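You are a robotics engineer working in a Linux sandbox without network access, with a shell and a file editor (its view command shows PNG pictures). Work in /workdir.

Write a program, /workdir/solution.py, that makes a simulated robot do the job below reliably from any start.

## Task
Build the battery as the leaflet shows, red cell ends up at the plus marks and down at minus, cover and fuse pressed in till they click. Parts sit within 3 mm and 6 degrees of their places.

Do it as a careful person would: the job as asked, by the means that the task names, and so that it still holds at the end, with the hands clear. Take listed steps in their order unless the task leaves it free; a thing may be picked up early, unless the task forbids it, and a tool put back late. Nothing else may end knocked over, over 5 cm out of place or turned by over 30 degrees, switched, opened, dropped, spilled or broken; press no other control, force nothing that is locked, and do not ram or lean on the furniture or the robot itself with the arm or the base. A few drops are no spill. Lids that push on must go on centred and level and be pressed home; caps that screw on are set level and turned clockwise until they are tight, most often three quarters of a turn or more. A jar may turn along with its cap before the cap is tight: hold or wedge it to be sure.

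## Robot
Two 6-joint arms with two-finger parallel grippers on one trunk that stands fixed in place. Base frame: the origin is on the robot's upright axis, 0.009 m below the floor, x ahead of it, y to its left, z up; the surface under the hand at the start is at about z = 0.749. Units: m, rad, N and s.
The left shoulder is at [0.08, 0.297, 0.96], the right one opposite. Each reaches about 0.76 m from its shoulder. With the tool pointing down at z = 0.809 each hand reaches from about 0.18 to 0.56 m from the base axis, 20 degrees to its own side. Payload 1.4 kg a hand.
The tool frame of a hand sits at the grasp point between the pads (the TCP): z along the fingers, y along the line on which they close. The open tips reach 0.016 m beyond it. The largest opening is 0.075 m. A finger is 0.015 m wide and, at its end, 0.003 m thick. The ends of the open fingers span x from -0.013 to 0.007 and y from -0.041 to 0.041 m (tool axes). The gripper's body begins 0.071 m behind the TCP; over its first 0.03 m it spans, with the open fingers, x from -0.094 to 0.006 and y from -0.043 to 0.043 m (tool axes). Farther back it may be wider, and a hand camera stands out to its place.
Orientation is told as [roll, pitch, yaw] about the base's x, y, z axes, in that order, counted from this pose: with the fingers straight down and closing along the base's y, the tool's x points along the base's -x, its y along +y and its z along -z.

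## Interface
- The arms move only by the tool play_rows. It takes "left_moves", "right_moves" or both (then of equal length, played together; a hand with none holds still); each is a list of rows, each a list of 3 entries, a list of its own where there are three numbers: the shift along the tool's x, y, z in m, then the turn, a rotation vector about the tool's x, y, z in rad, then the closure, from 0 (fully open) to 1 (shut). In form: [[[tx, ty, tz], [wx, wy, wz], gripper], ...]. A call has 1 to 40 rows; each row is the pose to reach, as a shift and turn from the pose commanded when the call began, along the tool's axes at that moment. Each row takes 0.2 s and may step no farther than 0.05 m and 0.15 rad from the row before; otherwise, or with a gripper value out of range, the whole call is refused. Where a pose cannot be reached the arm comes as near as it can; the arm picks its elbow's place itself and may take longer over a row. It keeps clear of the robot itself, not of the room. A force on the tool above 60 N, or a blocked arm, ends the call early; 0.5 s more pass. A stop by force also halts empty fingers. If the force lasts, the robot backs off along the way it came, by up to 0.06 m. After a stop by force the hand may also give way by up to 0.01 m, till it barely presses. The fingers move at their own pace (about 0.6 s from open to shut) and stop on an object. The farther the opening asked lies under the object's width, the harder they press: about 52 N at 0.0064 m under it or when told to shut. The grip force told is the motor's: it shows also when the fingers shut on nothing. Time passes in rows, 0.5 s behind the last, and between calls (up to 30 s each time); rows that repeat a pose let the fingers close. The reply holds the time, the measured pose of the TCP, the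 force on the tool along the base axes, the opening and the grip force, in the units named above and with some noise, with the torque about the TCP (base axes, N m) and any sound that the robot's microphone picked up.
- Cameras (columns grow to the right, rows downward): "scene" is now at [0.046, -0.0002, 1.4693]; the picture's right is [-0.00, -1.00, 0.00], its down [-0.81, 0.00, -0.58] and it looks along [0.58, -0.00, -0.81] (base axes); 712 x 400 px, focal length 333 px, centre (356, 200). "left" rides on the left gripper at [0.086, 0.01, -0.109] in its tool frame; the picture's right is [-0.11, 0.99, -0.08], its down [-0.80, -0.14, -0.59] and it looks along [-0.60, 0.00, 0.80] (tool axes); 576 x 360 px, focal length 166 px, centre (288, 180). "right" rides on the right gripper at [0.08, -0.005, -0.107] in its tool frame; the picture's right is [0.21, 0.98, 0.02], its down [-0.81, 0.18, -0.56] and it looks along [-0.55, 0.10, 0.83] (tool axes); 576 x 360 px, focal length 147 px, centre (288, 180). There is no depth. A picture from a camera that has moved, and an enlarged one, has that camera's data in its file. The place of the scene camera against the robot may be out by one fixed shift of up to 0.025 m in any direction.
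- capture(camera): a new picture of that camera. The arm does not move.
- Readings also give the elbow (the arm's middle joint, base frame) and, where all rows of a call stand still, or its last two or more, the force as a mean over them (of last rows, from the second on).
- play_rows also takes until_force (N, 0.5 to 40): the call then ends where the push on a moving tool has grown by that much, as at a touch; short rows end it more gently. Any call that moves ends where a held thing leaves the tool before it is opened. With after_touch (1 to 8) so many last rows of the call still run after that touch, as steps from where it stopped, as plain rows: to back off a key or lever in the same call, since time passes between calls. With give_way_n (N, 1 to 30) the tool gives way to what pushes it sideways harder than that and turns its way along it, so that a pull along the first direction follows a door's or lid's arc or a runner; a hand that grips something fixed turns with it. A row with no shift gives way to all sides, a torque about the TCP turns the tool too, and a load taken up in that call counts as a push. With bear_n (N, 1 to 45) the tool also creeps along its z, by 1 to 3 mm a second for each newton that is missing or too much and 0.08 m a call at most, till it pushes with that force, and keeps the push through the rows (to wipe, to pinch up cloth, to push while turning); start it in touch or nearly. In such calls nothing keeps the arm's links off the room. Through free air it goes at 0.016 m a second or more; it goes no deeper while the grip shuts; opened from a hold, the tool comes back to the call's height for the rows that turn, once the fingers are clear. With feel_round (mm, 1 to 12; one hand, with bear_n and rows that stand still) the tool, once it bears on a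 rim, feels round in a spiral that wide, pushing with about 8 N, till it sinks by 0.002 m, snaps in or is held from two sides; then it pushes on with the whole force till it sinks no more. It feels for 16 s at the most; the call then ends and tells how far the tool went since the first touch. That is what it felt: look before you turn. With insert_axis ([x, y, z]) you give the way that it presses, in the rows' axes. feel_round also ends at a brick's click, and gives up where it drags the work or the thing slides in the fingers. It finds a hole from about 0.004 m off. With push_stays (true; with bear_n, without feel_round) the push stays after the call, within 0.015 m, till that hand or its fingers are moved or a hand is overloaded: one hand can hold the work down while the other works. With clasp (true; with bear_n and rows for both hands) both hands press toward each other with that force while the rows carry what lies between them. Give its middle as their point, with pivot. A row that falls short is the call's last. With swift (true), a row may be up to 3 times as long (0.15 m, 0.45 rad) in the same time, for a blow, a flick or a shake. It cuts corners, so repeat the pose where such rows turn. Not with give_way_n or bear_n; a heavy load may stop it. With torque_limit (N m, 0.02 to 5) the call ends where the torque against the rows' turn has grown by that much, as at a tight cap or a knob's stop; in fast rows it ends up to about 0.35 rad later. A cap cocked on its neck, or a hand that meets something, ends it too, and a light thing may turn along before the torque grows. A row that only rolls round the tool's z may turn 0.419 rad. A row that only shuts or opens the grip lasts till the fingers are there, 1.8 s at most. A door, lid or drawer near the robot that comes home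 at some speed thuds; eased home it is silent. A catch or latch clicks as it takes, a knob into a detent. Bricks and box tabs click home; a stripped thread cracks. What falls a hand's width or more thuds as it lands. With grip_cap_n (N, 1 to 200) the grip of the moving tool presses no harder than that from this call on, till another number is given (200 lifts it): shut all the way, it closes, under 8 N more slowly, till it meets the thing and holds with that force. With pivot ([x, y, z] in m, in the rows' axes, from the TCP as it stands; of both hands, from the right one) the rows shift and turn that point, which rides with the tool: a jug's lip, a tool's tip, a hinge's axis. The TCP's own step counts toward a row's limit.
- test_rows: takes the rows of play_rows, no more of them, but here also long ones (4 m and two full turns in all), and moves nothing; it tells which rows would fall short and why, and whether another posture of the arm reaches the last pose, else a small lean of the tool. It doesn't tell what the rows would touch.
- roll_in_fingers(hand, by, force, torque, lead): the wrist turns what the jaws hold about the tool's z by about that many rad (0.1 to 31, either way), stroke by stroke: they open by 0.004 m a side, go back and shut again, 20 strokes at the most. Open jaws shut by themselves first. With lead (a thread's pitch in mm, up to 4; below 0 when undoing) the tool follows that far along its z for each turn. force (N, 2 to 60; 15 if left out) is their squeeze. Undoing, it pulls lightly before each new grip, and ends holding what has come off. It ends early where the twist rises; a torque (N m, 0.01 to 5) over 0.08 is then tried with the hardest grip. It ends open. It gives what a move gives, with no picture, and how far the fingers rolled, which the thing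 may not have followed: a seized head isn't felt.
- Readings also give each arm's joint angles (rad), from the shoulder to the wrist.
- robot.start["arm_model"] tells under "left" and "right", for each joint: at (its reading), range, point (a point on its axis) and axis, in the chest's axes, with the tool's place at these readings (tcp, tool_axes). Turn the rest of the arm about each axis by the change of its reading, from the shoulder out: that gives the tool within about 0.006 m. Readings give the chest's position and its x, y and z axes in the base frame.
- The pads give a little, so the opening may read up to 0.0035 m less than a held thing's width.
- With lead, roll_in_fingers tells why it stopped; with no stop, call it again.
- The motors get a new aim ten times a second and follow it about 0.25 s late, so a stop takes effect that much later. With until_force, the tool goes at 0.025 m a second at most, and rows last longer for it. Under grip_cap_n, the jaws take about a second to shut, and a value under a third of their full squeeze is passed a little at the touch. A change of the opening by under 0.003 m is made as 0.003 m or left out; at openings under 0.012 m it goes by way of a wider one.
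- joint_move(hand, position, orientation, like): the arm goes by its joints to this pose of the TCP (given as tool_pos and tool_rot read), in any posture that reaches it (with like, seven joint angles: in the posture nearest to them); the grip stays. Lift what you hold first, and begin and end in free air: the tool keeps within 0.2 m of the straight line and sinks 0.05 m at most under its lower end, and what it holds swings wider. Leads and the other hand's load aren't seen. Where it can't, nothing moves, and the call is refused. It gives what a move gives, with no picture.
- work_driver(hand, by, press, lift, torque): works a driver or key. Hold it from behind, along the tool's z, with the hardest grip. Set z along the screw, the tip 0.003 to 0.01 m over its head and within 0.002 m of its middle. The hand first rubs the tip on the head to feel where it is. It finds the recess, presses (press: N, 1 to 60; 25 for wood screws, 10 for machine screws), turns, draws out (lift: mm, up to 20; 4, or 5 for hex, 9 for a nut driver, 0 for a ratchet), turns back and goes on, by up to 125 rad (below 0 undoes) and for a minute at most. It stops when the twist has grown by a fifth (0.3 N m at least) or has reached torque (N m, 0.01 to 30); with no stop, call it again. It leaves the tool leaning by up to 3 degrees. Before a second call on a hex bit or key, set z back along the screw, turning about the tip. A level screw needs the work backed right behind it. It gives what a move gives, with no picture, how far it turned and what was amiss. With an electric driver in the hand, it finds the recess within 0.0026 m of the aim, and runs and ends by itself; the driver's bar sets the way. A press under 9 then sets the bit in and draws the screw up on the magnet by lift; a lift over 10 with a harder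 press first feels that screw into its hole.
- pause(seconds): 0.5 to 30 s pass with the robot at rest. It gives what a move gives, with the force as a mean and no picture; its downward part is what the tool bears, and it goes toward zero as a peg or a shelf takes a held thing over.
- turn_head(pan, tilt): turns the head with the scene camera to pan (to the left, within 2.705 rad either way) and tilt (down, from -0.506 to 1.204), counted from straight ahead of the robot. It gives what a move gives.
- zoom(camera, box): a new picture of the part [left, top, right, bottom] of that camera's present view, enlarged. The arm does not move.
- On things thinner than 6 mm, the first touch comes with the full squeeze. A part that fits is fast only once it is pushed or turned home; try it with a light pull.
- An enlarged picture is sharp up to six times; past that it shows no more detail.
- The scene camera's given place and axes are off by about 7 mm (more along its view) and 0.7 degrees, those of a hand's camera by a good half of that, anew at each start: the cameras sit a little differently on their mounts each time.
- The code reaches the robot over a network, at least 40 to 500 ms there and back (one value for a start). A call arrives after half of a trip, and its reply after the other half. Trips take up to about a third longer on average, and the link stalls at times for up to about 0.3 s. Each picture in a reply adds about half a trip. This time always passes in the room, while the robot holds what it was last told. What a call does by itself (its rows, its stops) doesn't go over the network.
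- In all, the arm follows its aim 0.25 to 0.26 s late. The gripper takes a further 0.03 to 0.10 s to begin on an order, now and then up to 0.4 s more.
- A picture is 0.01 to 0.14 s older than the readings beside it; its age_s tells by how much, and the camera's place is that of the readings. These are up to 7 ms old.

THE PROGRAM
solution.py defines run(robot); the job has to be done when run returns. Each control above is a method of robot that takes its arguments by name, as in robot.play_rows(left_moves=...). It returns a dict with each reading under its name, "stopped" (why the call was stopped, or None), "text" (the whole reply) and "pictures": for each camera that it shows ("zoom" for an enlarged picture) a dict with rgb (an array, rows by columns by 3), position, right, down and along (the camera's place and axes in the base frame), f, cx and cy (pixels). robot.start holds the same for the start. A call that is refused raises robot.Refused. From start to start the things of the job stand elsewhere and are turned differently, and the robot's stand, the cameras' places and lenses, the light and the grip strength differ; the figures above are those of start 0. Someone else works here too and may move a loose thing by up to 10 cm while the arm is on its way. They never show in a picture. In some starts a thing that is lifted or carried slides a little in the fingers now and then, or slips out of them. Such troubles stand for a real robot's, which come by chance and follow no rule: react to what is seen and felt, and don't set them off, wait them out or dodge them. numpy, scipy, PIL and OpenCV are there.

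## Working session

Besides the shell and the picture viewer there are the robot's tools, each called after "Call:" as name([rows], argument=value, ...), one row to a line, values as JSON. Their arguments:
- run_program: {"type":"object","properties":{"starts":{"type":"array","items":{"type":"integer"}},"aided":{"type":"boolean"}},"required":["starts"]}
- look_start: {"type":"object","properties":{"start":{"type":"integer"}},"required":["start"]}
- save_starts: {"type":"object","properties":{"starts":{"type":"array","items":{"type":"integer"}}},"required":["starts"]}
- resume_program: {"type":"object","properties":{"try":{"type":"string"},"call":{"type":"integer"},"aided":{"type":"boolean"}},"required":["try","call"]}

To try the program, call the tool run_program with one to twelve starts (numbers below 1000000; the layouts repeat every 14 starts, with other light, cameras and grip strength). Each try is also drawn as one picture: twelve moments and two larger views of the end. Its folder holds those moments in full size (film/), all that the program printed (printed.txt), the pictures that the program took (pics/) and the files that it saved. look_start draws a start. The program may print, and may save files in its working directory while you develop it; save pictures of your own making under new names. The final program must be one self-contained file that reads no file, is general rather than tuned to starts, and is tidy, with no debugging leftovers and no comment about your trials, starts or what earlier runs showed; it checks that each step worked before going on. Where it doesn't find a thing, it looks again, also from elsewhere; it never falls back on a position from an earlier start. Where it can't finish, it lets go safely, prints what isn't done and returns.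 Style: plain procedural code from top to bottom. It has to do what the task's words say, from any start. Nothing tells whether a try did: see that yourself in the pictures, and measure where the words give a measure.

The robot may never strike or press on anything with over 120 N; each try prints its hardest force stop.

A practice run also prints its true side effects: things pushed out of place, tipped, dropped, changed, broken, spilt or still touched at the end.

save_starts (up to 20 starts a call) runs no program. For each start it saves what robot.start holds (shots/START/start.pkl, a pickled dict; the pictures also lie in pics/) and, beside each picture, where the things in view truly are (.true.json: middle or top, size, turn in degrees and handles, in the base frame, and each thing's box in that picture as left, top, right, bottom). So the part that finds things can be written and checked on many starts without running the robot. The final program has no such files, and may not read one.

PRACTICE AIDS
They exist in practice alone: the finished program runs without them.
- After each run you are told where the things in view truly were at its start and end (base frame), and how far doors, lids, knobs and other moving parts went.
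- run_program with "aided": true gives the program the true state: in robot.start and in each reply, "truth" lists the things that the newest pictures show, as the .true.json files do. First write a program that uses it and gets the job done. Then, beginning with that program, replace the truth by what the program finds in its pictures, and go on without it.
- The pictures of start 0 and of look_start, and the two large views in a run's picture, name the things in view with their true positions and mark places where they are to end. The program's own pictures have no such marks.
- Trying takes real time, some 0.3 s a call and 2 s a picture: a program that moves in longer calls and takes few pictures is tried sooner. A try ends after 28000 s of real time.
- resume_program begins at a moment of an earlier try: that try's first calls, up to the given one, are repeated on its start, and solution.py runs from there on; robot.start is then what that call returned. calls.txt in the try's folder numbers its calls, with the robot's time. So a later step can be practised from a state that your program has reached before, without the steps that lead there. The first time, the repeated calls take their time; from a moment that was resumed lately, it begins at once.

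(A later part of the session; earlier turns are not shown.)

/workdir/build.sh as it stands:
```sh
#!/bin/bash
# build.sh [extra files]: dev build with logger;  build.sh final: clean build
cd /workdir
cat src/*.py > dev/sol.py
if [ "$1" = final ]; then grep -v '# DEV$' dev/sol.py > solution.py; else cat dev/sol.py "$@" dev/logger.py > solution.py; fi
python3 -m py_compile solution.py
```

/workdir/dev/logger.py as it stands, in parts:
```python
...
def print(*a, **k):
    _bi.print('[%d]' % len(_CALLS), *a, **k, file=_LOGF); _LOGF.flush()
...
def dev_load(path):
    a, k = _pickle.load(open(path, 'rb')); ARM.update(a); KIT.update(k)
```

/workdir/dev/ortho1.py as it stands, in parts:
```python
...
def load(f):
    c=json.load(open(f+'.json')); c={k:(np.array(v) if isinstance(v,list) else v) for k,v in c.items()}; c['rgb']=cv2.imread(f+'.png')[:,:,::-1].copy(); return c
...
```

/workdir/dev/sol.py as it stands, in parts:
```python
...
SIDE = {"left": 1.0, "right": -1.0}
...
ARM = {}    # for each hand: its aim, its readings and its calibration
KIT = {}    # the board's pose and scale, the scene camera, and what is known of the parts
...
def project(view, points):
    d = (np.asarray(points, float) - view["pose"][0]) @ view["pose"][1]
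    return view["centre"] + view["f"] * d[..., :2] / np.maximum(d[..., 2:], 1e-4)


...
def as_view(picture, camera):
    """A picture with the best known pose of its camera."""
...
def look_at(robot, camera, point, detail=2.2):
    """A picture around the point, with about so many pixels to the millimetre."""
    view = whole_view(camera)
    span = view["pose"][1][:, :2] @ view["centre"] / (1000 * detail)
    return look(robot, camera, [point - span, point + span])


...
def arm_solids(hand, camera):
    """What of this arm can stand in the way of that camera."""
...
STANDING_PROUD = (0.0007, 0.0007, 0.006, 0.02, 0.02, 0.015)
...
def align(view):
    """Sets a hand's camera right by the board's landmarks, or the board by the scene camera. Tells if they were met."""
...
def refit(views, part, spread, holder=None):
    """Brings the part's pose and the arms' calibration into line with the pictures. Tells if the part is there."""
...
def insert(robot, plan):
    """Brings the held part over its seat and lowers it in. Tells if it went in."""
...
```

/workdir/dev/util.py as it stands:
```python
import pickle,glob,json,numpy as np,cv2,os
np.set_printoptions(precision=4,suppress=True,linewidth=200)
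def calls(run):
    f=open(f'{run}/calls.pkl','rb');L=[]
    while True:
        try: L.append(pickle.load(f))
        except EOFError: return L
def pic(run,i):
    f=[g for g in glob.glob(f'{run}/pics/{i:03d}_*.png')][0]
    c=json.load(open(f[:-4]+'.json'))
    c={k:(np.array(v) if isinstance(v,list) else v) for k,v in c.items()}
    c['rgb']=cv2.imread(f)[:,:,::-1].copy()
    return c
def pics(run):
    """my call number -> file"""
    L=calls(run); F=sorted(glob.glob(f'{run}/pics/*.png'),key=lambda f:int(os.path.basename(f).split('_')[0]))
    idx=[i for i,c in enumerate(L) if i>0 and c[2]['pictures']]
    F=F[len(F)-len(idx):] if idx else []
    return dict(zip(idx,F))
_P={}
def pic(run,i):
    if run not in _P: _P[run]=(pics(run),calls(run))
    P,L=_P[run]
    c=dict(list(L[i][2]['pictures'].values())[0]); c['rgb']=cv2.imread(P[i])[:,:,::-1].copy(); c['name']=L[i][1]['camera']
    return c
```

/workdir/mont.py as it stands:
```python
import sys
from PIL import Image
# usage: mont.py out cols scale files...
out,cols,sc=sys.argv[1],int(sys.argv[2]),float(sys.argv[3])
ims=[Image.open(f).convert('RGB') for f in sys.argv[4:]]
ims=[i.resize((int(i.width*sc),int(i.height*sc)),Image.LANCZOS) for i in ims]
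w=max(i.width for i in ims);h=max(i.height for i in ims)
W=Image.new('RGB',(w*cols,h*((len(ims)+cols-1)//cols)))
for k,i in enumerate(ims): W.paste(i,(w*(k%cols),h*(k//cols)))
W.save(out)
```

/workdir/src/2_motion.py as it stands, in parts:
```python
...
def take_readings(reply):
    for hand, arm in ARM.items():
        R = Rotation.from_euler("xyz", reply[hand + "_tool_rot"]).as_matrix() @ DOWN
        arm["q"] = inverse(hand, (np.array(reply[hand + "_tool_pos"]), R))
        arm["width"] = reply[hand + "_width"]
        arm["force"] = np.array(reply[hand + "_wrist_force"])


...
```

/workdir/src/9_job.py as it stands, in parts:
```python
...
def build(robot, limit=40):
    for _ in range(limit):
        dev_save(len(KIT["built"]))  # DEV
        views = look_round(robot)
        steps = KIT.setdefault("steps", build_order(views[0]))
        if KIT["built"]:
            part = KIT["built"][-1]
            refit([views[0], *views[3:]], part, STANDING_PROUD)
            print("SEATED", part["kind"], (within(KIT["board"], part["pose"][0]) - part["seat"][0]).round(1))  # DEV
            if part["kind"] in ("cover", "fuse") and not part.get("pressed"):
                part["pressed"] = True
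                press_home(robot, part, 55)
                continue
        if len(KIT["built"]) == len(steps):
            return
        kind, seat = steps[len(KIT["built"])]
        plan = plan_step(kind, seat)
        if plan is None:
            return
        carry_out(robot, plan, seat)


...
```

```bash
cd /workdir && python3 mont.py a.png 1 1 runs/012_start0/fit{107,135,170,153}.jpg && grep glide runs/012_start0/log.txt | sed -n '22,48p' | cut -c1-150
```

```text
[47] glide right [ -2.   8. -17.   9.  -1.   3.] [ 1.4 -0.8  0.3] [ 0.  1.  1. -1.  0.  0.] [0.  0.6 1.6] 0.0265
[76] glide left [ 4.  2.  2. -0.  2.  2.] [-0.7  0.9 -0.9] [ 0. -1. -1.  1.  0.  0.] [ 0.4 -0.1 -1.4] 0.0262
[76] glide right [ 1.  4. -1.  2.  2.  3.] [-0.6  0.3 -1.2] [ 0. -1. -1.  1.  0.  0.] [ 0.   0.  -1.2] 0.0258
[77] glide left [4. 0. 1. 3. 3. 5.] [-0.9  0.  -0.3] [ 1. -1. -1.  1.  1.  1.] [ 1.2  0.3 -1. ] 0.0262
[77] glide right [ 2.  0.  6. -1. -0.  2.] [-0.6  1.4 -1.5] [-1. -1. -1.  1. -1. -1.] [ 0.1  0.8 -1.7] 0.0258
[79] glide left [ 2. -5.  0.  4. -0.  4.] [-0.9  1.3  1.2] [-1.  1. -1. -1. -1. -1.] [-1.8  1.1 -1.1] 0.0262
[81] glide left [-1. -0.  2.  4. -2. -2.] [-1.  -0.8 -0.5] [ 1. -1.  1.  1.  1.  1.] [ 1.7  0.8 -0.1] 0.0262
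[83] glide right [ 3.  2. -3. -2.  1.  1.] [0.7 1.2 0.7] [ 1. -1. -1. -1.  1.  1.] [ 0.9 -0.5 -0.6] 0.0258
[85] glide right [ 2. -1. -1.  6.  0. -4.] [-0.6  1.1  0.5] [-1.  1.  1.  1. -1. -1.] [0.4 0.9 0.9] 0.0258
[92] glide left [ 0. -1. -3.  5. -0.  3.] [-0.1  0.2  0.9] [-1.  1.  1. -1. -1. -1.] [-0.9  0.1  1.8] 0.033
[95] glide left [ 1.  0. -3.  4.  4.  3.] [ 0.2 -0.2  0.7] [-1.  1.  1. -1.  0.  1.] [-0.9  0.3  1.2] 0.033
[97] glide left [ 0. -6. -1.  2.  1.  0.] [ 0.6 -0.2  2.1] [0. 1. 0. 0. 0. 0.] [0.1 0.8 0.9] 0.033
[99] glide left [ 3.  1.  4. -3.  0.  1.] [-0.6  1.4 -1.4] [ 0. -1. -1.  1.  0.  0.] [-0.2  0.4 -2.8] 0.018
[100] glide left [-2.  0.  5. -2. -5.  0.] [-0.6  0.5 -1.5] [-1.  1. -1.  1. -1.  0.] [-4.1  3.5 -1.9] 0.018
[104] glide left [ 1. -3.  9. -6.  3. -4.] [-0.8  0.1 -0.9] [ 0.  1.  1. -1.  1.  0.] [-0.2  0.2  0. ] 0.018
[110] glide left [ 1. -3.  1. -1.  3.  0.] [ 0.2 -0.4  1.1] [0. 1. 0. 0. 0. 0.] [-1.6  0.6  0.5] 0.018
[111] glide left [-3. -3. -5. 12. -5. -3.] [-1.1  0.   2.7] [-1.  1.  1. -1. -1.  0.] [ 0.5 -0.8  4. ] 0.018
[114] glide left [ 2.  3. -0.  1.  1.  2.] [ 0.1  0.9 -1.2] [ 0. -1. -1.  1.  0.  0.] [ 0.7  0.4 -1.1] 0.033
[115] glide left [-3.  4. -6.  0. -3. -3.] [1.  0.5 0.5] [ 1. -1.  1.  1.  1.  1.] [1.5 2.1 1. ] 0.033
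[121] glide right [ 6.  2. -7.  1. -0. -2.] [-1.1  2.7  0.6] [ 1.  1.  1. -1.  1.  1.] [0.  0.1 1.5] 0.033
[124] glide right [-0. -4.  5. -8. -4. -1.] [0.1 1.1 0.7] [-1.  1.  1. -1. -1. -1.] [0.5 1.1 2.1] 0.033
[125] glide right [ 2.  2. -4.  4.  2. -0.] [-0.2  0.3  0.2] [0. 1. 0. 0. 0. 0.] [-1.7 -1.4  0.2] 0.033
[127] glide right [ 1.  8. -2.  4. -1. -1.] [-1.  -0.8 -2.7] [ 0. -1. -1.  1.  0.  0.] [ 1.1 -0.4 -3.2] 0.018
[128] glide right [-0.  0.  7. -1. -5. -6.] [-1.5 -0.5 -2. ] [-1.  1. -1.  1. -1. -1.] [-3.2 -1.8 -0.6] 0.018
[132] glide right [  0.  -2.   9. -11.  -4.   2.] [-0.2  0.9 -1.3] [-1.  1.  1. -1. -1.  0.] [ 0.4 -0.6  1.3] 0.018
[143] glide right [-1.  1. -3.  1.  1.  1.] [ 0.7 -0.3  0.2] [0. 1. 0. 0. 0. 0.] [-0.5 -0.5  0.5] 0.0177
[144] glide right [  3.   1. -13.  17.  -0.   6.] [-1.   1.2  2.6] [ 1.  1.  1. -1.  1.  1.] [1.6 0.1 6.1] 0.0177
```

View /workdir/a.png

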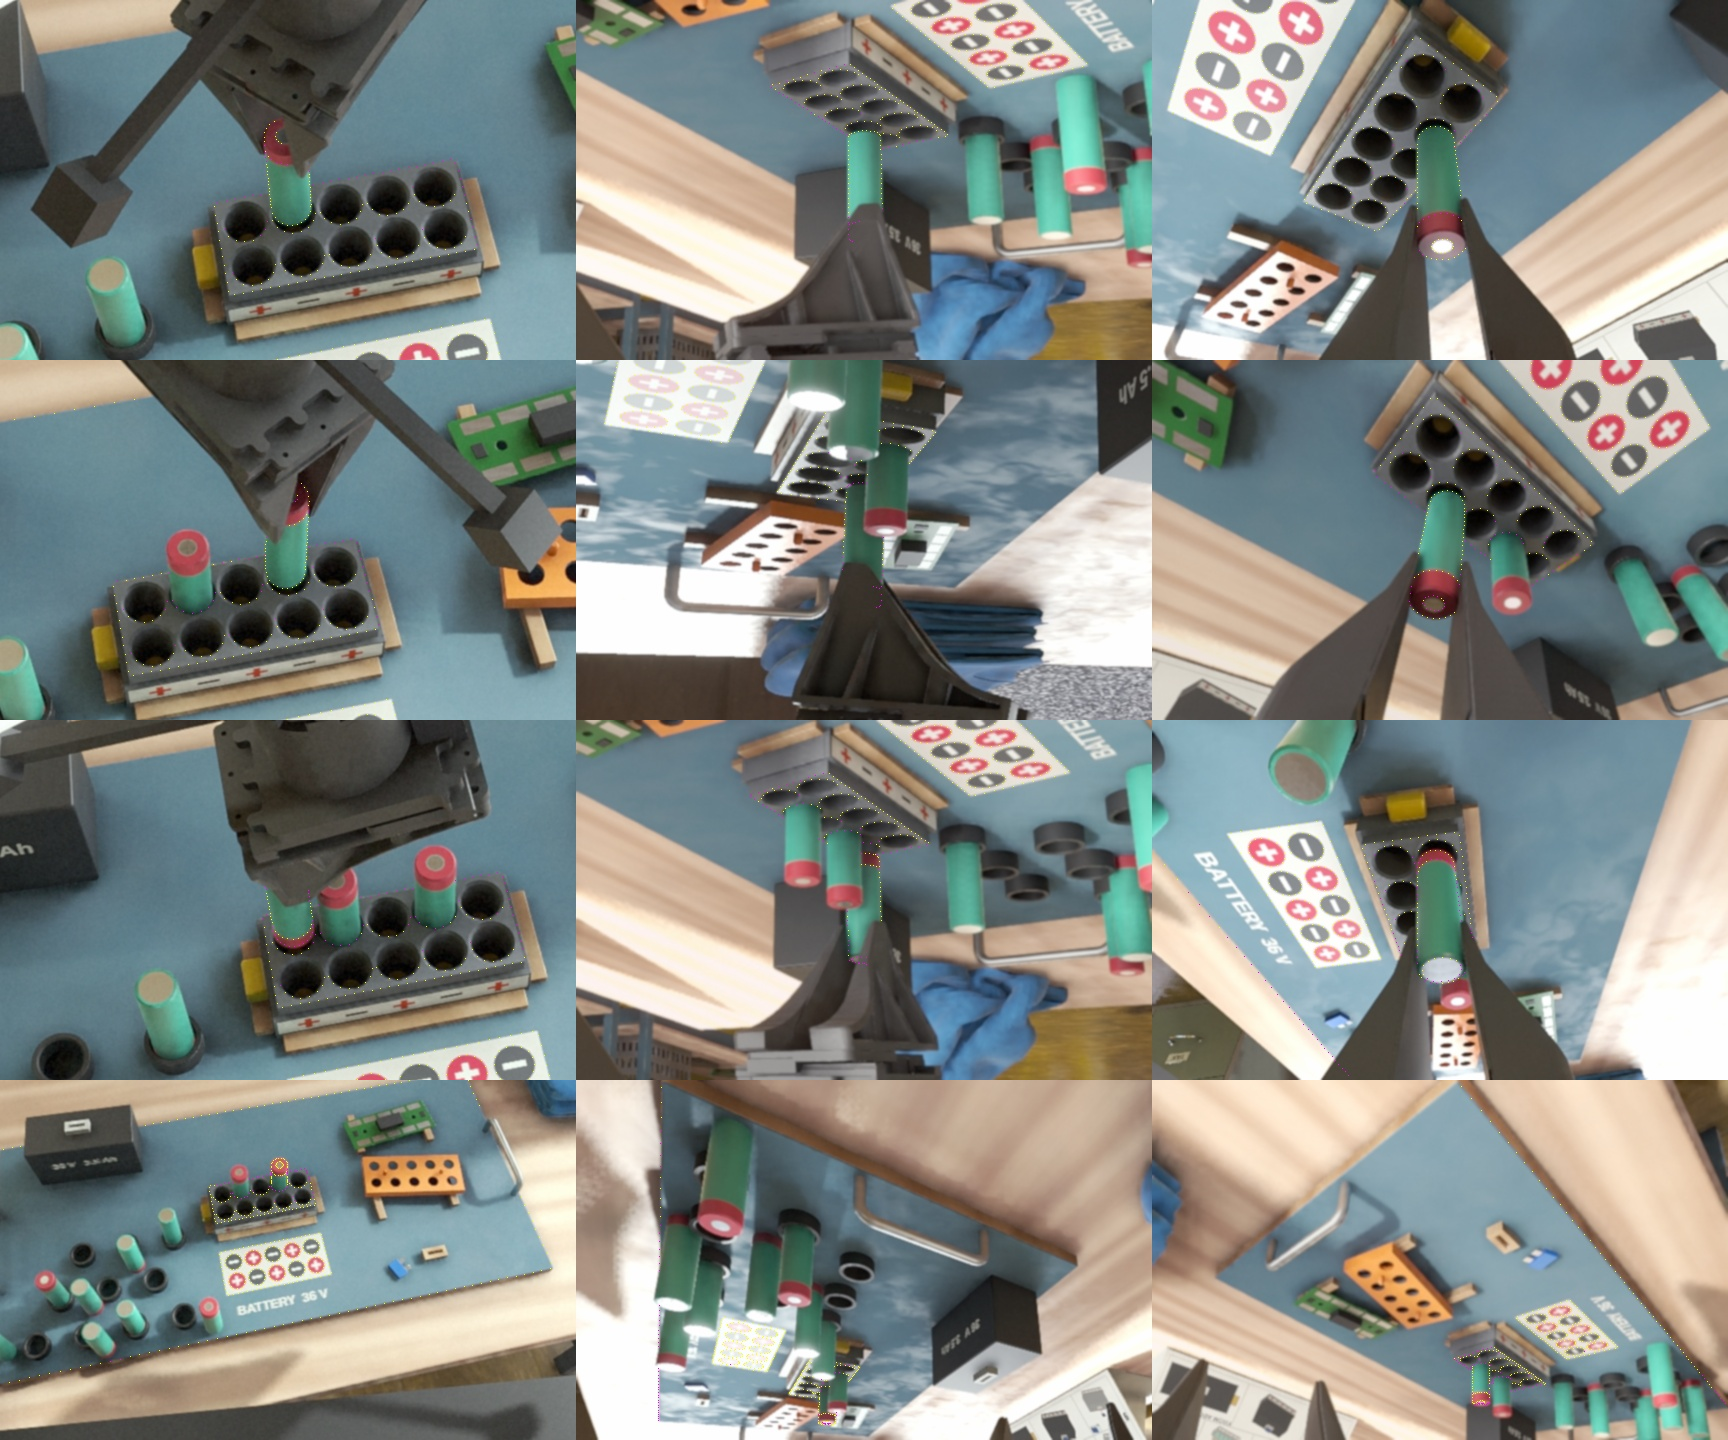

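```bash
cd /workdir && cat > res.sh <<'E'
#!/bin/bash
# res.sh RUN CALL 'python statements'
cat > /workdir/dev/resume.py <<F

def run(robot):
    dev_load('/workdir/runs/$1/state$(printf %03d $2).pkl')
    $3
F
/workdir/build.sh /workdir/dev/resume.py
E
chmod +x res.sh
python3 - <<'E'
s=open('/workdir/src/9_job.py').read()
s=s.replace('''refit([views[0], *views[3:]], part, STANDING_PROUD)''','''refit([look_at(robot, camera, part["pose"][0]) for camera in ("scene", *SIDE)], part, STANDING_PROUD)''')
open('/workdir/src/9_job.py','w').write(s)
E
./res.sh 012_start0 148 'build(robot)'
cat > dev/x.py <<'E'
from replay import *
run='runs/012_start0';L=calls(run);ims=[]
for st,i,h,loc in ((86,106,'left',[1,-1,4,-3,-4,-4]),(115,134,'right',[3,2,-3,3,4,-1]),(86,105,'left',[1,-1,4,-3,-4,-4]),(115,133,'right',[3,2,-3,3,4,-1])):
    a,k=pickle.load(open(f'{run}/state{st:03d}.pkl','rb'));ARM.update(a);KIT.update(k)
    take_readings([c for c in L[:i] if 'left_width' in c[2]][-1][2]);ARM[h]['local']=np.array(loc)/1000
    v=as_view(pic(run,i),L[i][1]['camera'])
    if v['camera']!='scene': align(v)
    im=cv2.resize((255*(v['image'][:,:,::-1]/255)**.5).astype(np.uint8),None,fx=1.5,fy=1.5)
    for s in arm_solids(h,'x')[:7]: cv2.polylines(im,[cv2.convexHull((project(v,s)*1.5).astype(np.int32))],True,(0,255,255),1)
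    ims.append(im[:540,-864:] if i!=105 else im[:540,:864])
cv2.imwrite('a.png',np.vstack([np.hstack(ims[:2]),np.hstack(ims[2:])]))
E
python3 dev/x.py
```

```text
(no output)
```

View /workdir/a.png

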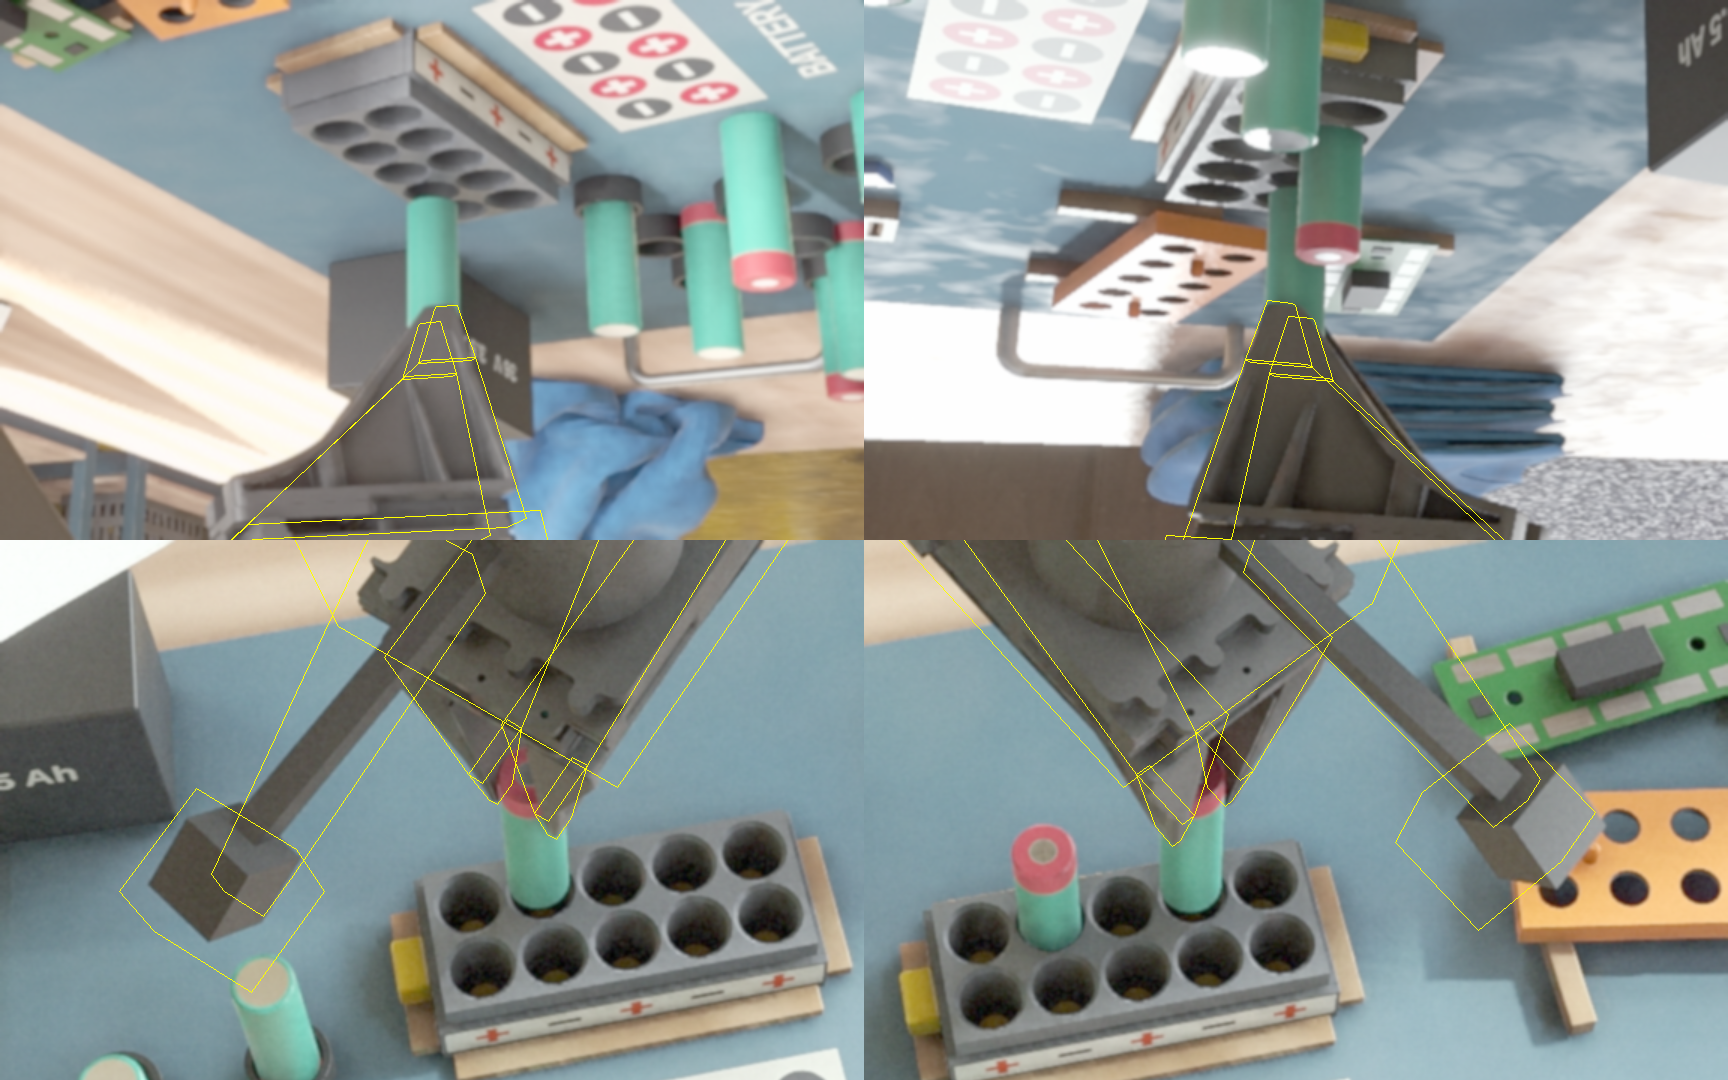

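Call:
resume_program(try="012_start0", call=148)

```text
start 0: the program ran to its end; ended at 2099 s after 1172 calls; force stops 0; side effects: pack board was pushed out of place; picture: runs/013_start0/film.png
truly, at the start (base frame, m): battery cell middle [0.455, 0.061, 0.795], turned -118.0 degrees; battery cell middle [0.459, 0.144, 0.795], turned 114.0 degrees; battery cell middle [0.44, 0.176, 0.795], turned 150.0 degrees; battery cell middle [0.445, 0.28, 0.795], turned -72.0 degrees; battery cell middle [0.497, 0.063, 0.795], turned 76.0 degrees; battery cell middle [0.485, 0.19, 0.795], turned 96.0 degrees; battery cell middle [0.496, 0.226, 0.795], turned -162.0 degrees; battery cell middle [0.558, 0.103, 0.795], turned 46.0 degrees; battery cell middle [0.53, 0.146, 0.795], turned -35.0 degrees; battery cell middle [0.579, 0.21, 0.795], turned -20.0 degrees; cell spacer middle [0.608, -0.187, 0.779], turned 86.0 degrees; contact board middle [0.688, -0.174, 0.776], turned 103.0 degrees; battery cover middle [0.673, 0.205, 0.802], turned 95.0 degrees; blade fuse middle [0.501, -0.153, 0.764], turned -149.0 degrees; blue t-shirt middle [0.507, 0.489, 0.781], its own corners (two of the hem, then the upper outer ends) [[0.431, 0.472, 0.751], [0.501, 0.491, 0.751], [0.57, 0.395, 0.75], [0.444, 0.557, 0.75]], the middle of its top edge [0.594, 0.475, 0.754], 20% lying open; battery base middle [0.593, 0.003, 0.775], turned -83.0 degrees
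truly, at the end (base frame, m): battery cell middle [0.394, 0.026, 0.8], turned -82.0 degrees; battery cell middle [0.402, -0.042, 0.8], turned 141.0 degrees; battery cell middle [0.399, -0.019, 0.8], turned -50.0 degrees; battery cell middle [0.424, -0.039, 0.8], turned 69.0 degrees; battery cell middle [0.396, 0.004, 0.8], turned 88.0 degrees; battery cell middle [0.404, -0.065, 0.8], turned 160.0 degrees; battery cell middle [0.417, 0.029, 0.8], turned -90.0 degrees; battery cell middle [0.419, 0.006, 0.8], turned -46.0 degrees; cell spacer middle [0.41, -0.018, 0.835], turned 97.0 degrees; contact board middle [0.41, -0.018, 0.842], turned -83.0 degrees; battery cover middle [0.41, -0.018, 0.821], turned 97.0 degrees; blade fuse middle [0.328, -0.167, 0.764], turned -174.0 degrees; blue t-shirt middle [0.507, 0.489, 0.781], its own corners (two of the hem, then the upper outer ends) [[0.431, 0.472, 0.751], [0.501, 0.491, 0.751], [0.57, 0.395, 0.75], [0.444, 0.557, 0.75]], the middle of its top edge [0.594, 0.475, 0.754], 20% lying open; folded blue t-shirt middle [0.614, -0.471, 0.801], turned -83.0 degrees; folded blue t-shirt middle [0.615, -0.47, 0.78], turned -82.0 degrees; folded blue t-shirt middle [0.62, -0.477, 0.759], turned -85.0 degrees
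real s 2339 cpu 56
```

```bash
cd /workdir && grep -E "SEATED|did not|not |stopped" runs/013_start0/log.txt | cut -c1-100 | head -16; grep -v -E "glide|trim" runs/013_start0/log.txt | sed -n '/PLAN spacer/,$p' | head -75 | cut -c1-230
```

```text
[8] SEATED cell [-0.1  0.1 -0.5]
[41] SEATED cell [ 0.3  0.5 -0.8]
[76] SEATED cell [ 0.1 -0.3 -0.4]
[109] SEATED cell [ 0.   0.2 -0.7]
[133] The cell did not go in; trying again.
[148] The cell did not go in; trying again.
[161] The cell did not go in; trying again.
[179] The cell did not go in; trying again.
[200] SEATED cell [ 0.1  0.2 -0.7]
[224] The cell did not go in; trying again.
[250] SEATED cell [ 0.2  0.6 -0.4]
[287] SEATED cell [-0.2  0.4 -0.4]
[320] SEATED cell [ 0.2 -0.1 -0.2]
[357] SEATED cell [-0.   0.1  0. ]
[390] SEATED cell [ 0.3 -0.2 -0.2]
[423] SEATED spacer [0.3 0.2 0.3]
[390] PLAN spacer right 3.2 True 0 0.049 [  -3. -179.    7.] [ 0.  0. 61.]
[393] fit spacer s91/103 s56/69 r177/182 r8/12 moved [-0.5  0.3  0.6] [0.  0.6 0.1] [-1. -0. -0. -2.  5.  4.]
[396] at grasp [1.5 0.3 0.1]
[397] gripped 0.0479 0.0488 [1.2 0.4 0.1]
[402] fit spacer s36/47 s114/180 l155/170 l190/234 r171/176 r247/270 moved [ 0.7 -0.3 -1.3] [ 0.4 -0.2  0.3] grip change [0.1 0.1 0.9] [ 2. -1.  4. -8. 17.  3.]
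[406] fit spacer s33/43 s108/173 l152/169 l190/234 r172/176 r242/262 moved [-1.2 -0.1  0.3] [0.1 0.5 0. ] grip change [-0.   0.  -0.1] [ 2. -2.  5. -4. 12.  1.]
[410] entering [-0.7  0.6  2.6]
[411] lowered [-1.  -0.7 -1.4] 0
[411] lowered [-1.  -0.7 -1.4] 0
[415] STATE 11
[423] fit spacer s181/182 s142/200 l154/181 l218/257 r158/177 r225/289 moved [0.3 0.3 0.3] [ 0.1 -0.2  0. ] [-1.  1.  4. -4. -7. -4.]
[423] SEATED spacer [0.3 0.2 0.3]
[423] PLAN contact board right 3.2 True 0 0.017 [  77. -176.    2.] [ 0.  0. 72.]
[426] fit contact board s163/179 s19/21 r180/201 r0/0 moved [-1.2  0.2  1.4] [-0.2 -1.6  0. ] [ -3.   5.  -1. -11.  -3.   5.]
[429] at grasp [-0.7 -0.5  0. ]
[430] gripped 0.0156 0.0166 [-0.6 -0.2 -0.1]
[436] fit contact board s86/99 s94/153 l64/199 l152/196 r144/161 r235/277 moved [-0.4 -3.7  2.6] [-0.6  0.2  0.8] grip change [0.2 0.1 0.7] [-2. -2.  2. -1. 12.  2.]
[440] fit contact board s90/102 s93/153 l81/198 l153/195 r146/161 r234/280 moved [-0.4  0.5  0.3] [-0.3 -0.2  0.1] grip change [ 0.1 -0.1 -0.1] [ 1. -4.  4. -2. 13.  1.]
[448] entering [0.1 0.7 2.2]
[449] lowered [ 0.2 -1.6 -0.2] 0
[449] lowered [ 0.2 -1.6 -0.2] 0
[453] STATE 12
[461] fit contact board s207/231 s127/186 l101/218 l180/221 r168/217 r189/251 moved [-0.7  0.6  0.1] [-0.1  2.  -0. ] [ 0.  1.  2. -2. -6. -2.]
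[461] SEATED contact board [-0.6  0.7  0.1]
[461] PLAN cover left 3.2 True 0 0.054 [102. 189.  -2.] [ 0.  0. 18.]
[464] fit cover s114/147 s27/31 l138/181 l67/95 moved [0.1 0.1 0.9] [-0.5  0.1  0.1] [ 9.  2. -5.  1.  9.  5.]
[468] at grasp [0.8 1.  0.4]
[469] gripped 0.0544 0.0545 [1.  0.6 0.6]
[474] fit cover s69/104 s100/159 r131/178 r188/251 l84/113 l115/141 moved [-1.8  2.2 -0.1] [-0.7 -0.1 -0.2] grip change [ 0.8 -0.1 -0.5] [ 7. -2.  4.  1.  6.  6.]
[478] fit cover s70/92 s98/156 r171/224 r187/251 l114/163 l94/143 moved [-0.5 -0.2 -1.8] [-0.4  0.2  0. ] grip change [-0.  -0.1  0.1] [ 3. -0.  9. -4. -2.  1.]
[484] entering [ 0.4 -0.3  3.9]
[485] lowered [ 0.7 -1.   0.7] 0
[485] lowered [ 0.7 -1.   0.7] 0
[489] STATE 13
[497] fit cover s187/211 s177/177 l163/241 l226/226 r170/241 r227/232 moved [-1.5  0.3  1.7] [-0.2 -1.6  0.2] [-1.  3.  6. -6. -8. -5.]
[497] SEATED cover [-1.4  0.5  1.6]
[500] fit cover s216/231 s58/58 r158/200 r100/100 moved [ 0.5  0.4 -1.5] [-0.2 -0.1  0. ] [-3. -1.  5. -2. -1. -3.]
[504] press 5 [-1.2  1.9 -1. ] [0.9 0.1 4.5] 2.094]
chest position: [0.0002, 0.0001, 0.9601]
chest axes: [[1.0, 0.0, 0.0001], [0.0, 1.0, 0.0], [-0.0001, 0.0, 1.0]]
head pan, tilt: [-0.099, 1.002]
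[505] press 10 [-0.8  1.9 -0.3] [1.3 0.9 8.1] 2.094]
chest position: [0.0001, 0.0001, 0.9601]
chest axes: [[1.0, 0.0, 0.0001], [0.0, 1.0, 0.0], [-0.0001, 0.0, 1.0]]
head pan, tilt: [-0.099, 1.002]
[506] press 15 [-0.4  2.   0.5] [ 0.7  0.6 13. ] 2.094]
chest position: [0.0001, 0.0001, 0.9601]
chest axes: [[1.0, 0.0, 0.0001], [0.0, 1.0, 0.0], [-0.0001, 0.0, 1.0]]
head pan, tilt: [-0.099, 1.002]
[507] press 20 [-0.2  1.8  2.1] [ 0.6  0.3 19.2] st position: [-0.0, 0.0001, 0.9601]
chest axes: [[1.0, 0.0, 0.0002], [0.0, 1.0, 0.0], [-0.0002, 0.0, 1.0]]
head pan, tilt: [-0.099, 1.002]
heard: snap
[508] press 25 [1.4 2.9 4.3] [ 0.6  0.5 22.8] .094]
chest position: [-0.0001, 0.0001, 0.9601]
chest axes: [[1.0, 0.0, 0.0003], [0.0, 1.0, 0.0], [-0.0003, 0.0, 1.0]]
head pan, tilt: [-0.099, 1.002]
[509] press 30 [1.9 3.9 7.4] [ 0.3 -0.3 26.4] .094]
chest position: [-0.0001, 0.0001, 0.9601]
chest axes: [[1.0, 0.0, 0.0003], [0.0, 1.0, 0.0], [-0.0003, 0.0, 1.0]]
head pan, tilt: [-0.099, 1.002]
[510] press 35 [ 2.3  4.1 10. ] [-0.5 -0.1 30.9] .094]
chest position: [-0.0002, 0.0001, 0.9601]
chest axes: [[1.0, 0.0, 0.0004], [0.0, 1.0, 0.0], [-0.0004, 0.0, 1.0]]
head pan, tilt: [-0.099, 1.002]
[511] press 40 [ 2.8  3.8 10.6] [ 0.4 -0.1 36.3] .094]
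chest position: [-0.0002, 0.0001, 0.9601]
chest axes: [[1.0, 0.0, 0.0005], [0.0, 1.0, 0.0], [-0.0005, 0.0, 1.0]]
head pan, tilt: [-0.099, 1.002]
[512] press 45 [ 2.9  4.1 11.3] [ 0.1 -1.2 39.8] .094]
chest position: [-0.0003, 0.0001, 0.9601]
chest axes: [[1.0, 0.0, 0.0005], [0.0, 1.0, 0.0], [-0.0005, 0.0, 1.0]]
head pan, tilt: [-0.099, 1.002]
[513] press 50 [ 3.  4. 12.] [-0.7 -2.8 44.7] .094]
chest position: [-0.0003, 0.0001, 0.9601]
```

```bash
cd /workdir && grep -v -E "^(chest|head)" runs/013_start0/log.txt | awk -F'[][]' '($2>=522 && $2<=560) || ($2>=117 && $2<=149)' | cut -c1-180; grep -E "PLAN fuse|gripped|not gr" runs/013_start0/log.txt | tail -9; python3 - <<'E'
import sys; sys.path.insert(0,'/workdir/dev')
from util import *
L=calls('/workdir/runs/013_start0')
print(L[507][2].keys())
print([(i,c[2]['text'].split('heard')[1]) for i,c in enumerate(L) if 'heard' in c[2].get('text','')])
E
ls runs/013_start0/fit5[23]*
```

```text
[117] glide left [-0.  4.  7. -6. -2. -1.] [-1.   1.4 -2.9] [ 0. -1. -1.  1.  0.  0.] [ 0.5 -0.2 -2.8] 0.018
[118] glide left [ 1.  3.  1. -2.  2.  0.] [ 0.3  0.1 -1.3] [ 1.  1. -1.  1. -1. -1.] [-2.   1.9 -1.4] 0.018
[121] fit cell s24/52 s268/320 r30/51 r257/305 l45/55 l227/257 moved [-4.1 -3.2  2.3] [-0.7 -1.3 -0.1] grip change [ 1.2 -0.5 -1. ] [-10.   2.  -6.   6.  -7.  -9.]
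[122] glide left [ 1.  1.  1. -1.  2.  0.] [-0.4  0.3 -0.9] [ 1.  1.  1. -1.  1.  1.] [-0.5 -1.   0. ] 0.018
[125] fit cell s32/38 s260/306 r32/51 r259/301 l45/83 l211/243 moved [ 1.   1.  -0.2] [0.5 0.5 0.2] grip change [ 0.  -0.1  0.3] [ -8.   2.  -6.   6. -10. -10.]
[125] trim left 3.28 [-9.9  6.1 -0. ] [-719.9  565.7 1586.   695.5 -173.1 -556.7]
[126] trim left 1.97 [-0.  -8.4  0. ] [-721.4  564.8 1584.2  688.  -161.  -558.3]
[127] trim left 1.04 [-3.1 -4.2  0. ] [-721.   563.8 1586.3  686.7 -164.4 -557.8]
[128] trim left 2.86 [ 9.7 -3.1  0. ] [-722.3  563.3 1585.6  676.5 -169.3 -558.7]
[129] trim left 0.4 [ 0.   3.1 -0. ] [-721.1  563.9 1584.9  685.9 -170.5 -557.5]
[130] glide left [-2. -4.  0. -1.  0. -0.] [-0.2 -1.   1.5] [0. 1. 0. 0. 0. 0.] [-0.5 -0.1  0.6] 0.018
[130] entering [0.6 0.3 1.3]
[131] glide left [ -0. -36. -33.  62.   1.  -3.] [ 0.3 -0.7 21.1] [ 0.  1.  1. -1.  0.  0.] [-2.1  0.7 16.1] 0.018
[131] lowered [ -0.4   1.  -16.9] 0
[132] lowered [ -0.2   1.3 -18.6] 0
[133] The cell did not go in; trying again.
[134] glide left [ 1.  3. 10. -6. -1.  1.] [-1.1  1.7 -3.7] [ 0. -1. -1.  1.  0.  0.] [-0.5 -0.1 -1.8] 0.018
[137] fit cell s30/42 s262/308 r33/50 r256/305 l50/85 l218/250 moved [ 0.3  1.  -2.3] [ 0.2  0.6 -0. ] grip change [ 0.1  0.1 -0.1] [-4.  6. -2. -0. -5. -7.]
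[138] glide left [-0.  4. -1.  4. -0. -3.] [-0.9  0.5 -1.7] [-1.  0.  1. -1. -1. -1.] [ 0.2 -1.1  0.3] 0.018
[141] fit cell s32/38 s258/308 r31/50 r255/301 l42/85 l212/242 moved [0.8 0.9 1.1] [0.  0.1 0. ] grip change [ 0.  -0.  -0.4] [-0.  5. -3.  1. -3. -4.]
[141] trim left 3.91 [-13.   4.  -0.] [-726.9  544.  1614.8  670.  -175.9 -560.4]
[142] trim left 1.28 [4.5 0.  0. ] [-725.5  544.5 1614.4  652.7 -168.5 -558.9]
[143] trim left 1.73 [-3.7  5.6 -0. ] [-723.6  545.  1613.9  661.4 -170.6 -558.9]
[144] trim left 0.6 [-3.1 -0.  -0. ] [-724.   545.6 1613.   660.4 -164.8 -557.2]
[145] glide left [ 0. -5.  2. -2. -3. -2.] [0.5 0.2 1.4] [0. 1. 0. 0. 0. 0.] [-1.5  1.   0.7] 0.018
[145] entering [ 0.6 -1.3  1.4]
[146] glide left [ -3. -32. -34.  64.  -5.   2.] [ 0.1 -0.4 19.8] [-1.  1.  1. -1. -1.  0.] [-2.2  0.3 16.4] 0.018
[146] lowered [ -0.4   0.2 -15.6] 0
[147] lowered [ -0.8  -0.9 -17.1] 0
[148] The cell did not go in; trying again.
[149] glide left [ 0.  2. 11. -8. -0.  0.] [-1.3  1.2 -3.6] [ 0. -1. -1.  1.  0.  0.] [ 0.3  1.  -2.4] 0.018
[525] fit cover s193/211 s176/176 l180/241 l226/226 r208/241 r229/233 moved [-0.1 -0.1  0.5] [ 0.2  0.7 -0. ] [ -5.   2.   7.  -6. -10. -10.]
[525] SEATED cover [-1.   0.7  0.7]
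[525] PLAN fuse right 4.5 True 0 0.02 [-101. -143.    1.] [ 0.  0. 88.]
[526] glide right [-1. -2.  7. -1.  1. -0.] [-0.8 -2.   0. ] [ 1.  1.  1. -1.  1.  1.] [ 0.8 -0.5  1.6] 0.032
[528] fit fuse s0/0 s0/0 r68/70 r43/58 moved [-1.3  0.3  0.1] [-0.4  0.   0. ] [-6.  1.  2.  1.  6.  6.]
[529] glide right [ 6. -4. -9. 31.  3.  1.] [-1.2  0.4  4.4] [-1.  1.  1. -1.  1. -1.] [-2.2  2.4  8.5] 0.032
[529] trim right 7.68 [-31.    8.5  -0. ] [  980.6   725.6  2045.8   739.2   601.6 -1051. ]
[530] trim right 6.82 [-28.    9.5   0. ] [  981.    723.8  2046.    735.9   601.5 -1052. ]
[531] trim right 6.82 [-28.    9.5   0. ] [  981.    723.8  2046.    735.9   601.5 -1052. ]
[532] trim right 6.82 [-28.    9.5   0. ] [  981.    723.8  2046.    735.9   601.5 -1052. ]
[533] trim right 6.75 [-27.8  10.    0. ] [  981.2   724.   2045.5   736.2   601.4 -1051.8]
[534] trim right 6.75 [-27.8  10.    0. ] [  981.2   724.   2045.5   736.2   601.4 -1051.8]
[535] trim right 6.73 [-27.8   9.9   0. ] [  981.6   722.9  2047.7   733.4   602.3 -1052.5]
[536] trim right 6.73 [-27.8   9.9   0. ] [  981.6   722.9  2047.7   733.4   602.3 -1052.5]
[537] glide right [  1. -34.  -1.   7.   0.   2.] [2.6 4.6 8.4] [0. 1. 0. 0. 0. 0.] [-2.6 -0.6 10.3] 0.032
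[537] at grasp [ 4.3  1.6 -7.1]
[538] gripped 0.0 0.0195 [ 3.8 -7.5 -8.4]
[538] The fuse was not gripped.
[541] glide right [-1.  4. -6. -1. -1.  1.] [ 0.8  1.2 -0.7] [ 1. -1. -1.  1. -1.  1.] [ 0.5 -0.6 -1.9] 0.032
[542] glide right [ 2.  2. -0. -0.  0. -3.] [ 0.6  0.3 -0.3] [-1. -1. -1.  1. -1. -1.] [ 0.2  1.5 -1.1] 0.032
[542] STATE 13
[550] fit cover s196/211 s177/177 l181/241 l226/226 r217/241 r232/234 moved [-0.  -0.   0.1] [ 0. -0.  0.] [-5.  1.  7. -6. -9. -8.]
[550] SEATED cover [-1.   0.7  0.7]
[550] PLAN fuse right 4.4 True 0 0.02 [ -95. -143.    2.] [ 0.  0. 88.]
[551] glide right [  7. -11.  -3.  35.   1.  -2.] [-2.8 -0.6  8. ] [ 1.  1.  1. -1.  1.  1.] [-0.3  0.5  2.4] 0.032
[553] fit fuse s0/0 s12/13 r61/68 r16/16 moved [-1.5 -0.1 -0. ] [-1.2  0.3  0.1] [-4.  0.  2.  3.  4.  5.]
[554] glide right [  6. -58. -16.  56.  -1.  -4.] [ 3.2  6.1 23.3] [-1.  1.  1. -1.  1. -1.] [-1.4 -0.6  4.3] 0.032
[554] trim right 10.98 [-41.1  10.4   0. ] [ 860.7  865.3 1650.6 1136.5  488.9 -737.4]
[555] trim right 11.4 [-43.4   0.    0. ] [ 861.4  860.2 1650.2 1140.2  498.  -736.8]
[556] trim right 11.27 [-42.9   7.    0. ] [ 862.7  858.7 1651.  1139.3  496.5 -737.3]
[557] trim right 11.07 [-42.2  -0.    0. ] [ 861.2  860.  1650.1 1139.1  502.2 -738.3]
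[558] trim right 11.22 [-42.7  -0.    0. ] [ 861.2  859.6 1651.  1138.7  502.2 -738.3]
[559] trim right 11.22 [-42.7  -0.    0. ] [ 861.2  859.6 1651.  1138.7  502.2 -738.3]
[560] trim right 11.17 [-42.5  -0.    0. ] [ 861.2  859.9 1651.  1138.5  502.2 -738.3]
[1105] PLAN fuse right 4.5 True 0 0.02 [ -95. -143.    3.] [ 0.  0. 88.]
[1118] gripped 0.0 0.0195 [ 10.3  -1.5 -17.4]
[1118] The fuse was not gripped.
[1130] PLAN fuse right 4.5 True 0 0.02 [ -95. -143.    3.] [ 0.  0. 88.]
[1143] gripped 0.0 0.0195 [ 11.2  -1.2 -18.2]
[1143] The fuse was not gripped.
[1155] PLAN fuse right 4.6 True 0 0.02 [ -96. -143.    3.] [ 0.  0. 88.]
[1168] gripped 0.0 0.0195 [ 22.2  -3.2 -30.7]
[1168] The fuse was not gripped.
dict_keys(['stopped', 'text', 'clock', 'left_tool_pos', 'left_tool_rot', 'left_wrist_force', 'left_torque', 'left_width', 'left_gripper_force', 'left_joint angles', 'left_elbow', 'right_tool_pos', 'right_tool_rot', 'right_wrist_force', 'right_torque', 'right_width', 'right_gripper_force', 'right_joint angles', 'right_elbow', "right joints allow a turn about the tool's z of", 'chest position', 'chest axes', 'head pan, tilt', 'heard', 'pictures'])
[(507, ': snap')]
runs/013_start0/fit525.jpg
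runs/013_start0/fit528.jpg
```

```bash
cd /workdir && python3 mont.py a.png 1 1 runs/013_start0/fit{125,440,478,525}.jpg && python3 mont.py b.png 1 1 runs/013_start0/fit{528,553}.jpg;  grep -E "PLAN cell|lowered|entering" runs/013_start0/log.txt | uniq | sed -n '7,42p'; grep -E '^\[(22[0-9]|23[0-9]|24[0-2])\] glide' runs/013_start0/log.txt
```

```text
[76] PLAN cell right 2.8 True 0 0.019 [-111.  155.   31.] [ 11. -44.  37.]
[96] entering [-0.4  0.3  2.5]
[97] lowered [-0.2 -0.3  0.4] 0
[109] PLAN cell left 2.8 True 0 0.019 [-126.   76.   31.] [-11.  44.  37.]
[130] entering [0.6 0.3 1.3]
[131] lowered [ -0.4   1.  -16.9] 0
[132] lowered [ -0.2   1.3 -18.6] 0
[145] entering [ 0.6 -1.3  1.4]
[146] lowered [ -0.4   0.2 -15.6] 0
[147] lowered [ -0.8  -0.9 -17.1] 0
[158] entering [ 1.7 -0.4  2.2]
[159] lowered [ -0.2   0.7 -15.7] 0
[160] lowered [  0.1  -0.2 -17.4] 0
[176] entering [ 2.  -0.5  1.2]
[177] lowered [ -0.8  -0.  -16.1] 0
[178] lowered [  0.2   0.1 -17.8] 0
[200] PLAN cell left 2.8 True 0 0.019 [-127.   78.   31.] [-11.  44.  37.]
[221] entering [ 0.7 -0.1  3.2]
[222] lowered [ -0.4   0.9 -16.8] 0
[223] lowered [  0.    0.7 -18.5] 0
[235] entering [ 0.9 -1.6  2.7]
[236] lowered [-0.   0.2 -5.9] 0
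[237] lowered [ 0.4 -0.1 -6.4] 0
[250] PLAN cell left 3.4 True 0.013 0.019 [-110.  287.   31.] [-11.   0.  37.]
[274] entering [ 1.3 -0.3  5.4]
[275] lowered [  0.8  -0.5 -10.8] 0.013
[287] PLAN cell right 3.2 True 0 0.019 [-67. 230.  32.] [-11. -44.  37.]
[307] entering [0.4 1.5 2.2]
[308] lowered [ 0.3 -0.7  1.8] 0
[320] PLAN cell left 3.5 True 0.013 0.019 [-81. 197.  31.] [-11.  22.  37.]
[344] entering [-0.5  0.5  1.5]
[345] lowered [  0.1   0.6 -14.4] 0.013
[357] PLAN cell left 3.6 True 0.013 0.019 [-126.  188.   31.] [-11. -22.  37.]
[377] entering [ 0.8 -0.7  3.4]
[378] lowered [  0.9   0.6 -13.5] 0.013
[410] entering [-0.7  0.6  2.6]
[221] glide left [ 0.  2. -1.  0.  3.  1.] [-0.1 -0.3 -0.5] [0. 1. 0. 0. 0. 0.] [-1.9  1.2  0.1] 0.018
[222] glide left [ -0. -36. -32.  62.   1.  -2.] [ 0.2 -0.6 21. ] [ 0.  1.  1. -1.  0.  0.] [-3.8  0.2 17.3] 0.018
[225] glide left [-1. -1. 12. -7. -3. -1.] [-1.4  1.4 -2.7] [ 0. -1. -1.  1.  0.  0.] [ 0.8 -0.5 -1.6] 0.018
[229] glide left [-1.  0.  6. -2.  3. -2.] [-1.7  0.1 -1.6] [-1.  1. -1. -1. -1. -1.] [-1.7  2.  -0.3] 0.018
[235] glide left [ 0. -1.  1. -1. -3.  1.] [0.4 0.5 0.1] [0. 1. 0. 0. 0. 0.] [-0.3  1.3  0.6] 0.018
[236] glide left [ -3. -14. -21.  37.  -6.  -4.] [-0.  -0.5 10. ] [-1.  1.  1. -1. -1. -1.] [-1.7  0.5 12.3] 0.018
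[241] glide left [ 2. -3.  9. -8.  2.  0.] [-0.2  1.  -1.1] [-1. -1. -1.  1.  0. -1.] [ 0.9  1.1 -1.3] 0.033
[242] glide left [ 0. -1.  1. -3.  2. -1.] [ 0.3 -0.1  0. ] [ 1. -1.  1.  1.  1.  1.] [2.6 0.2 0. ] 0.033
```

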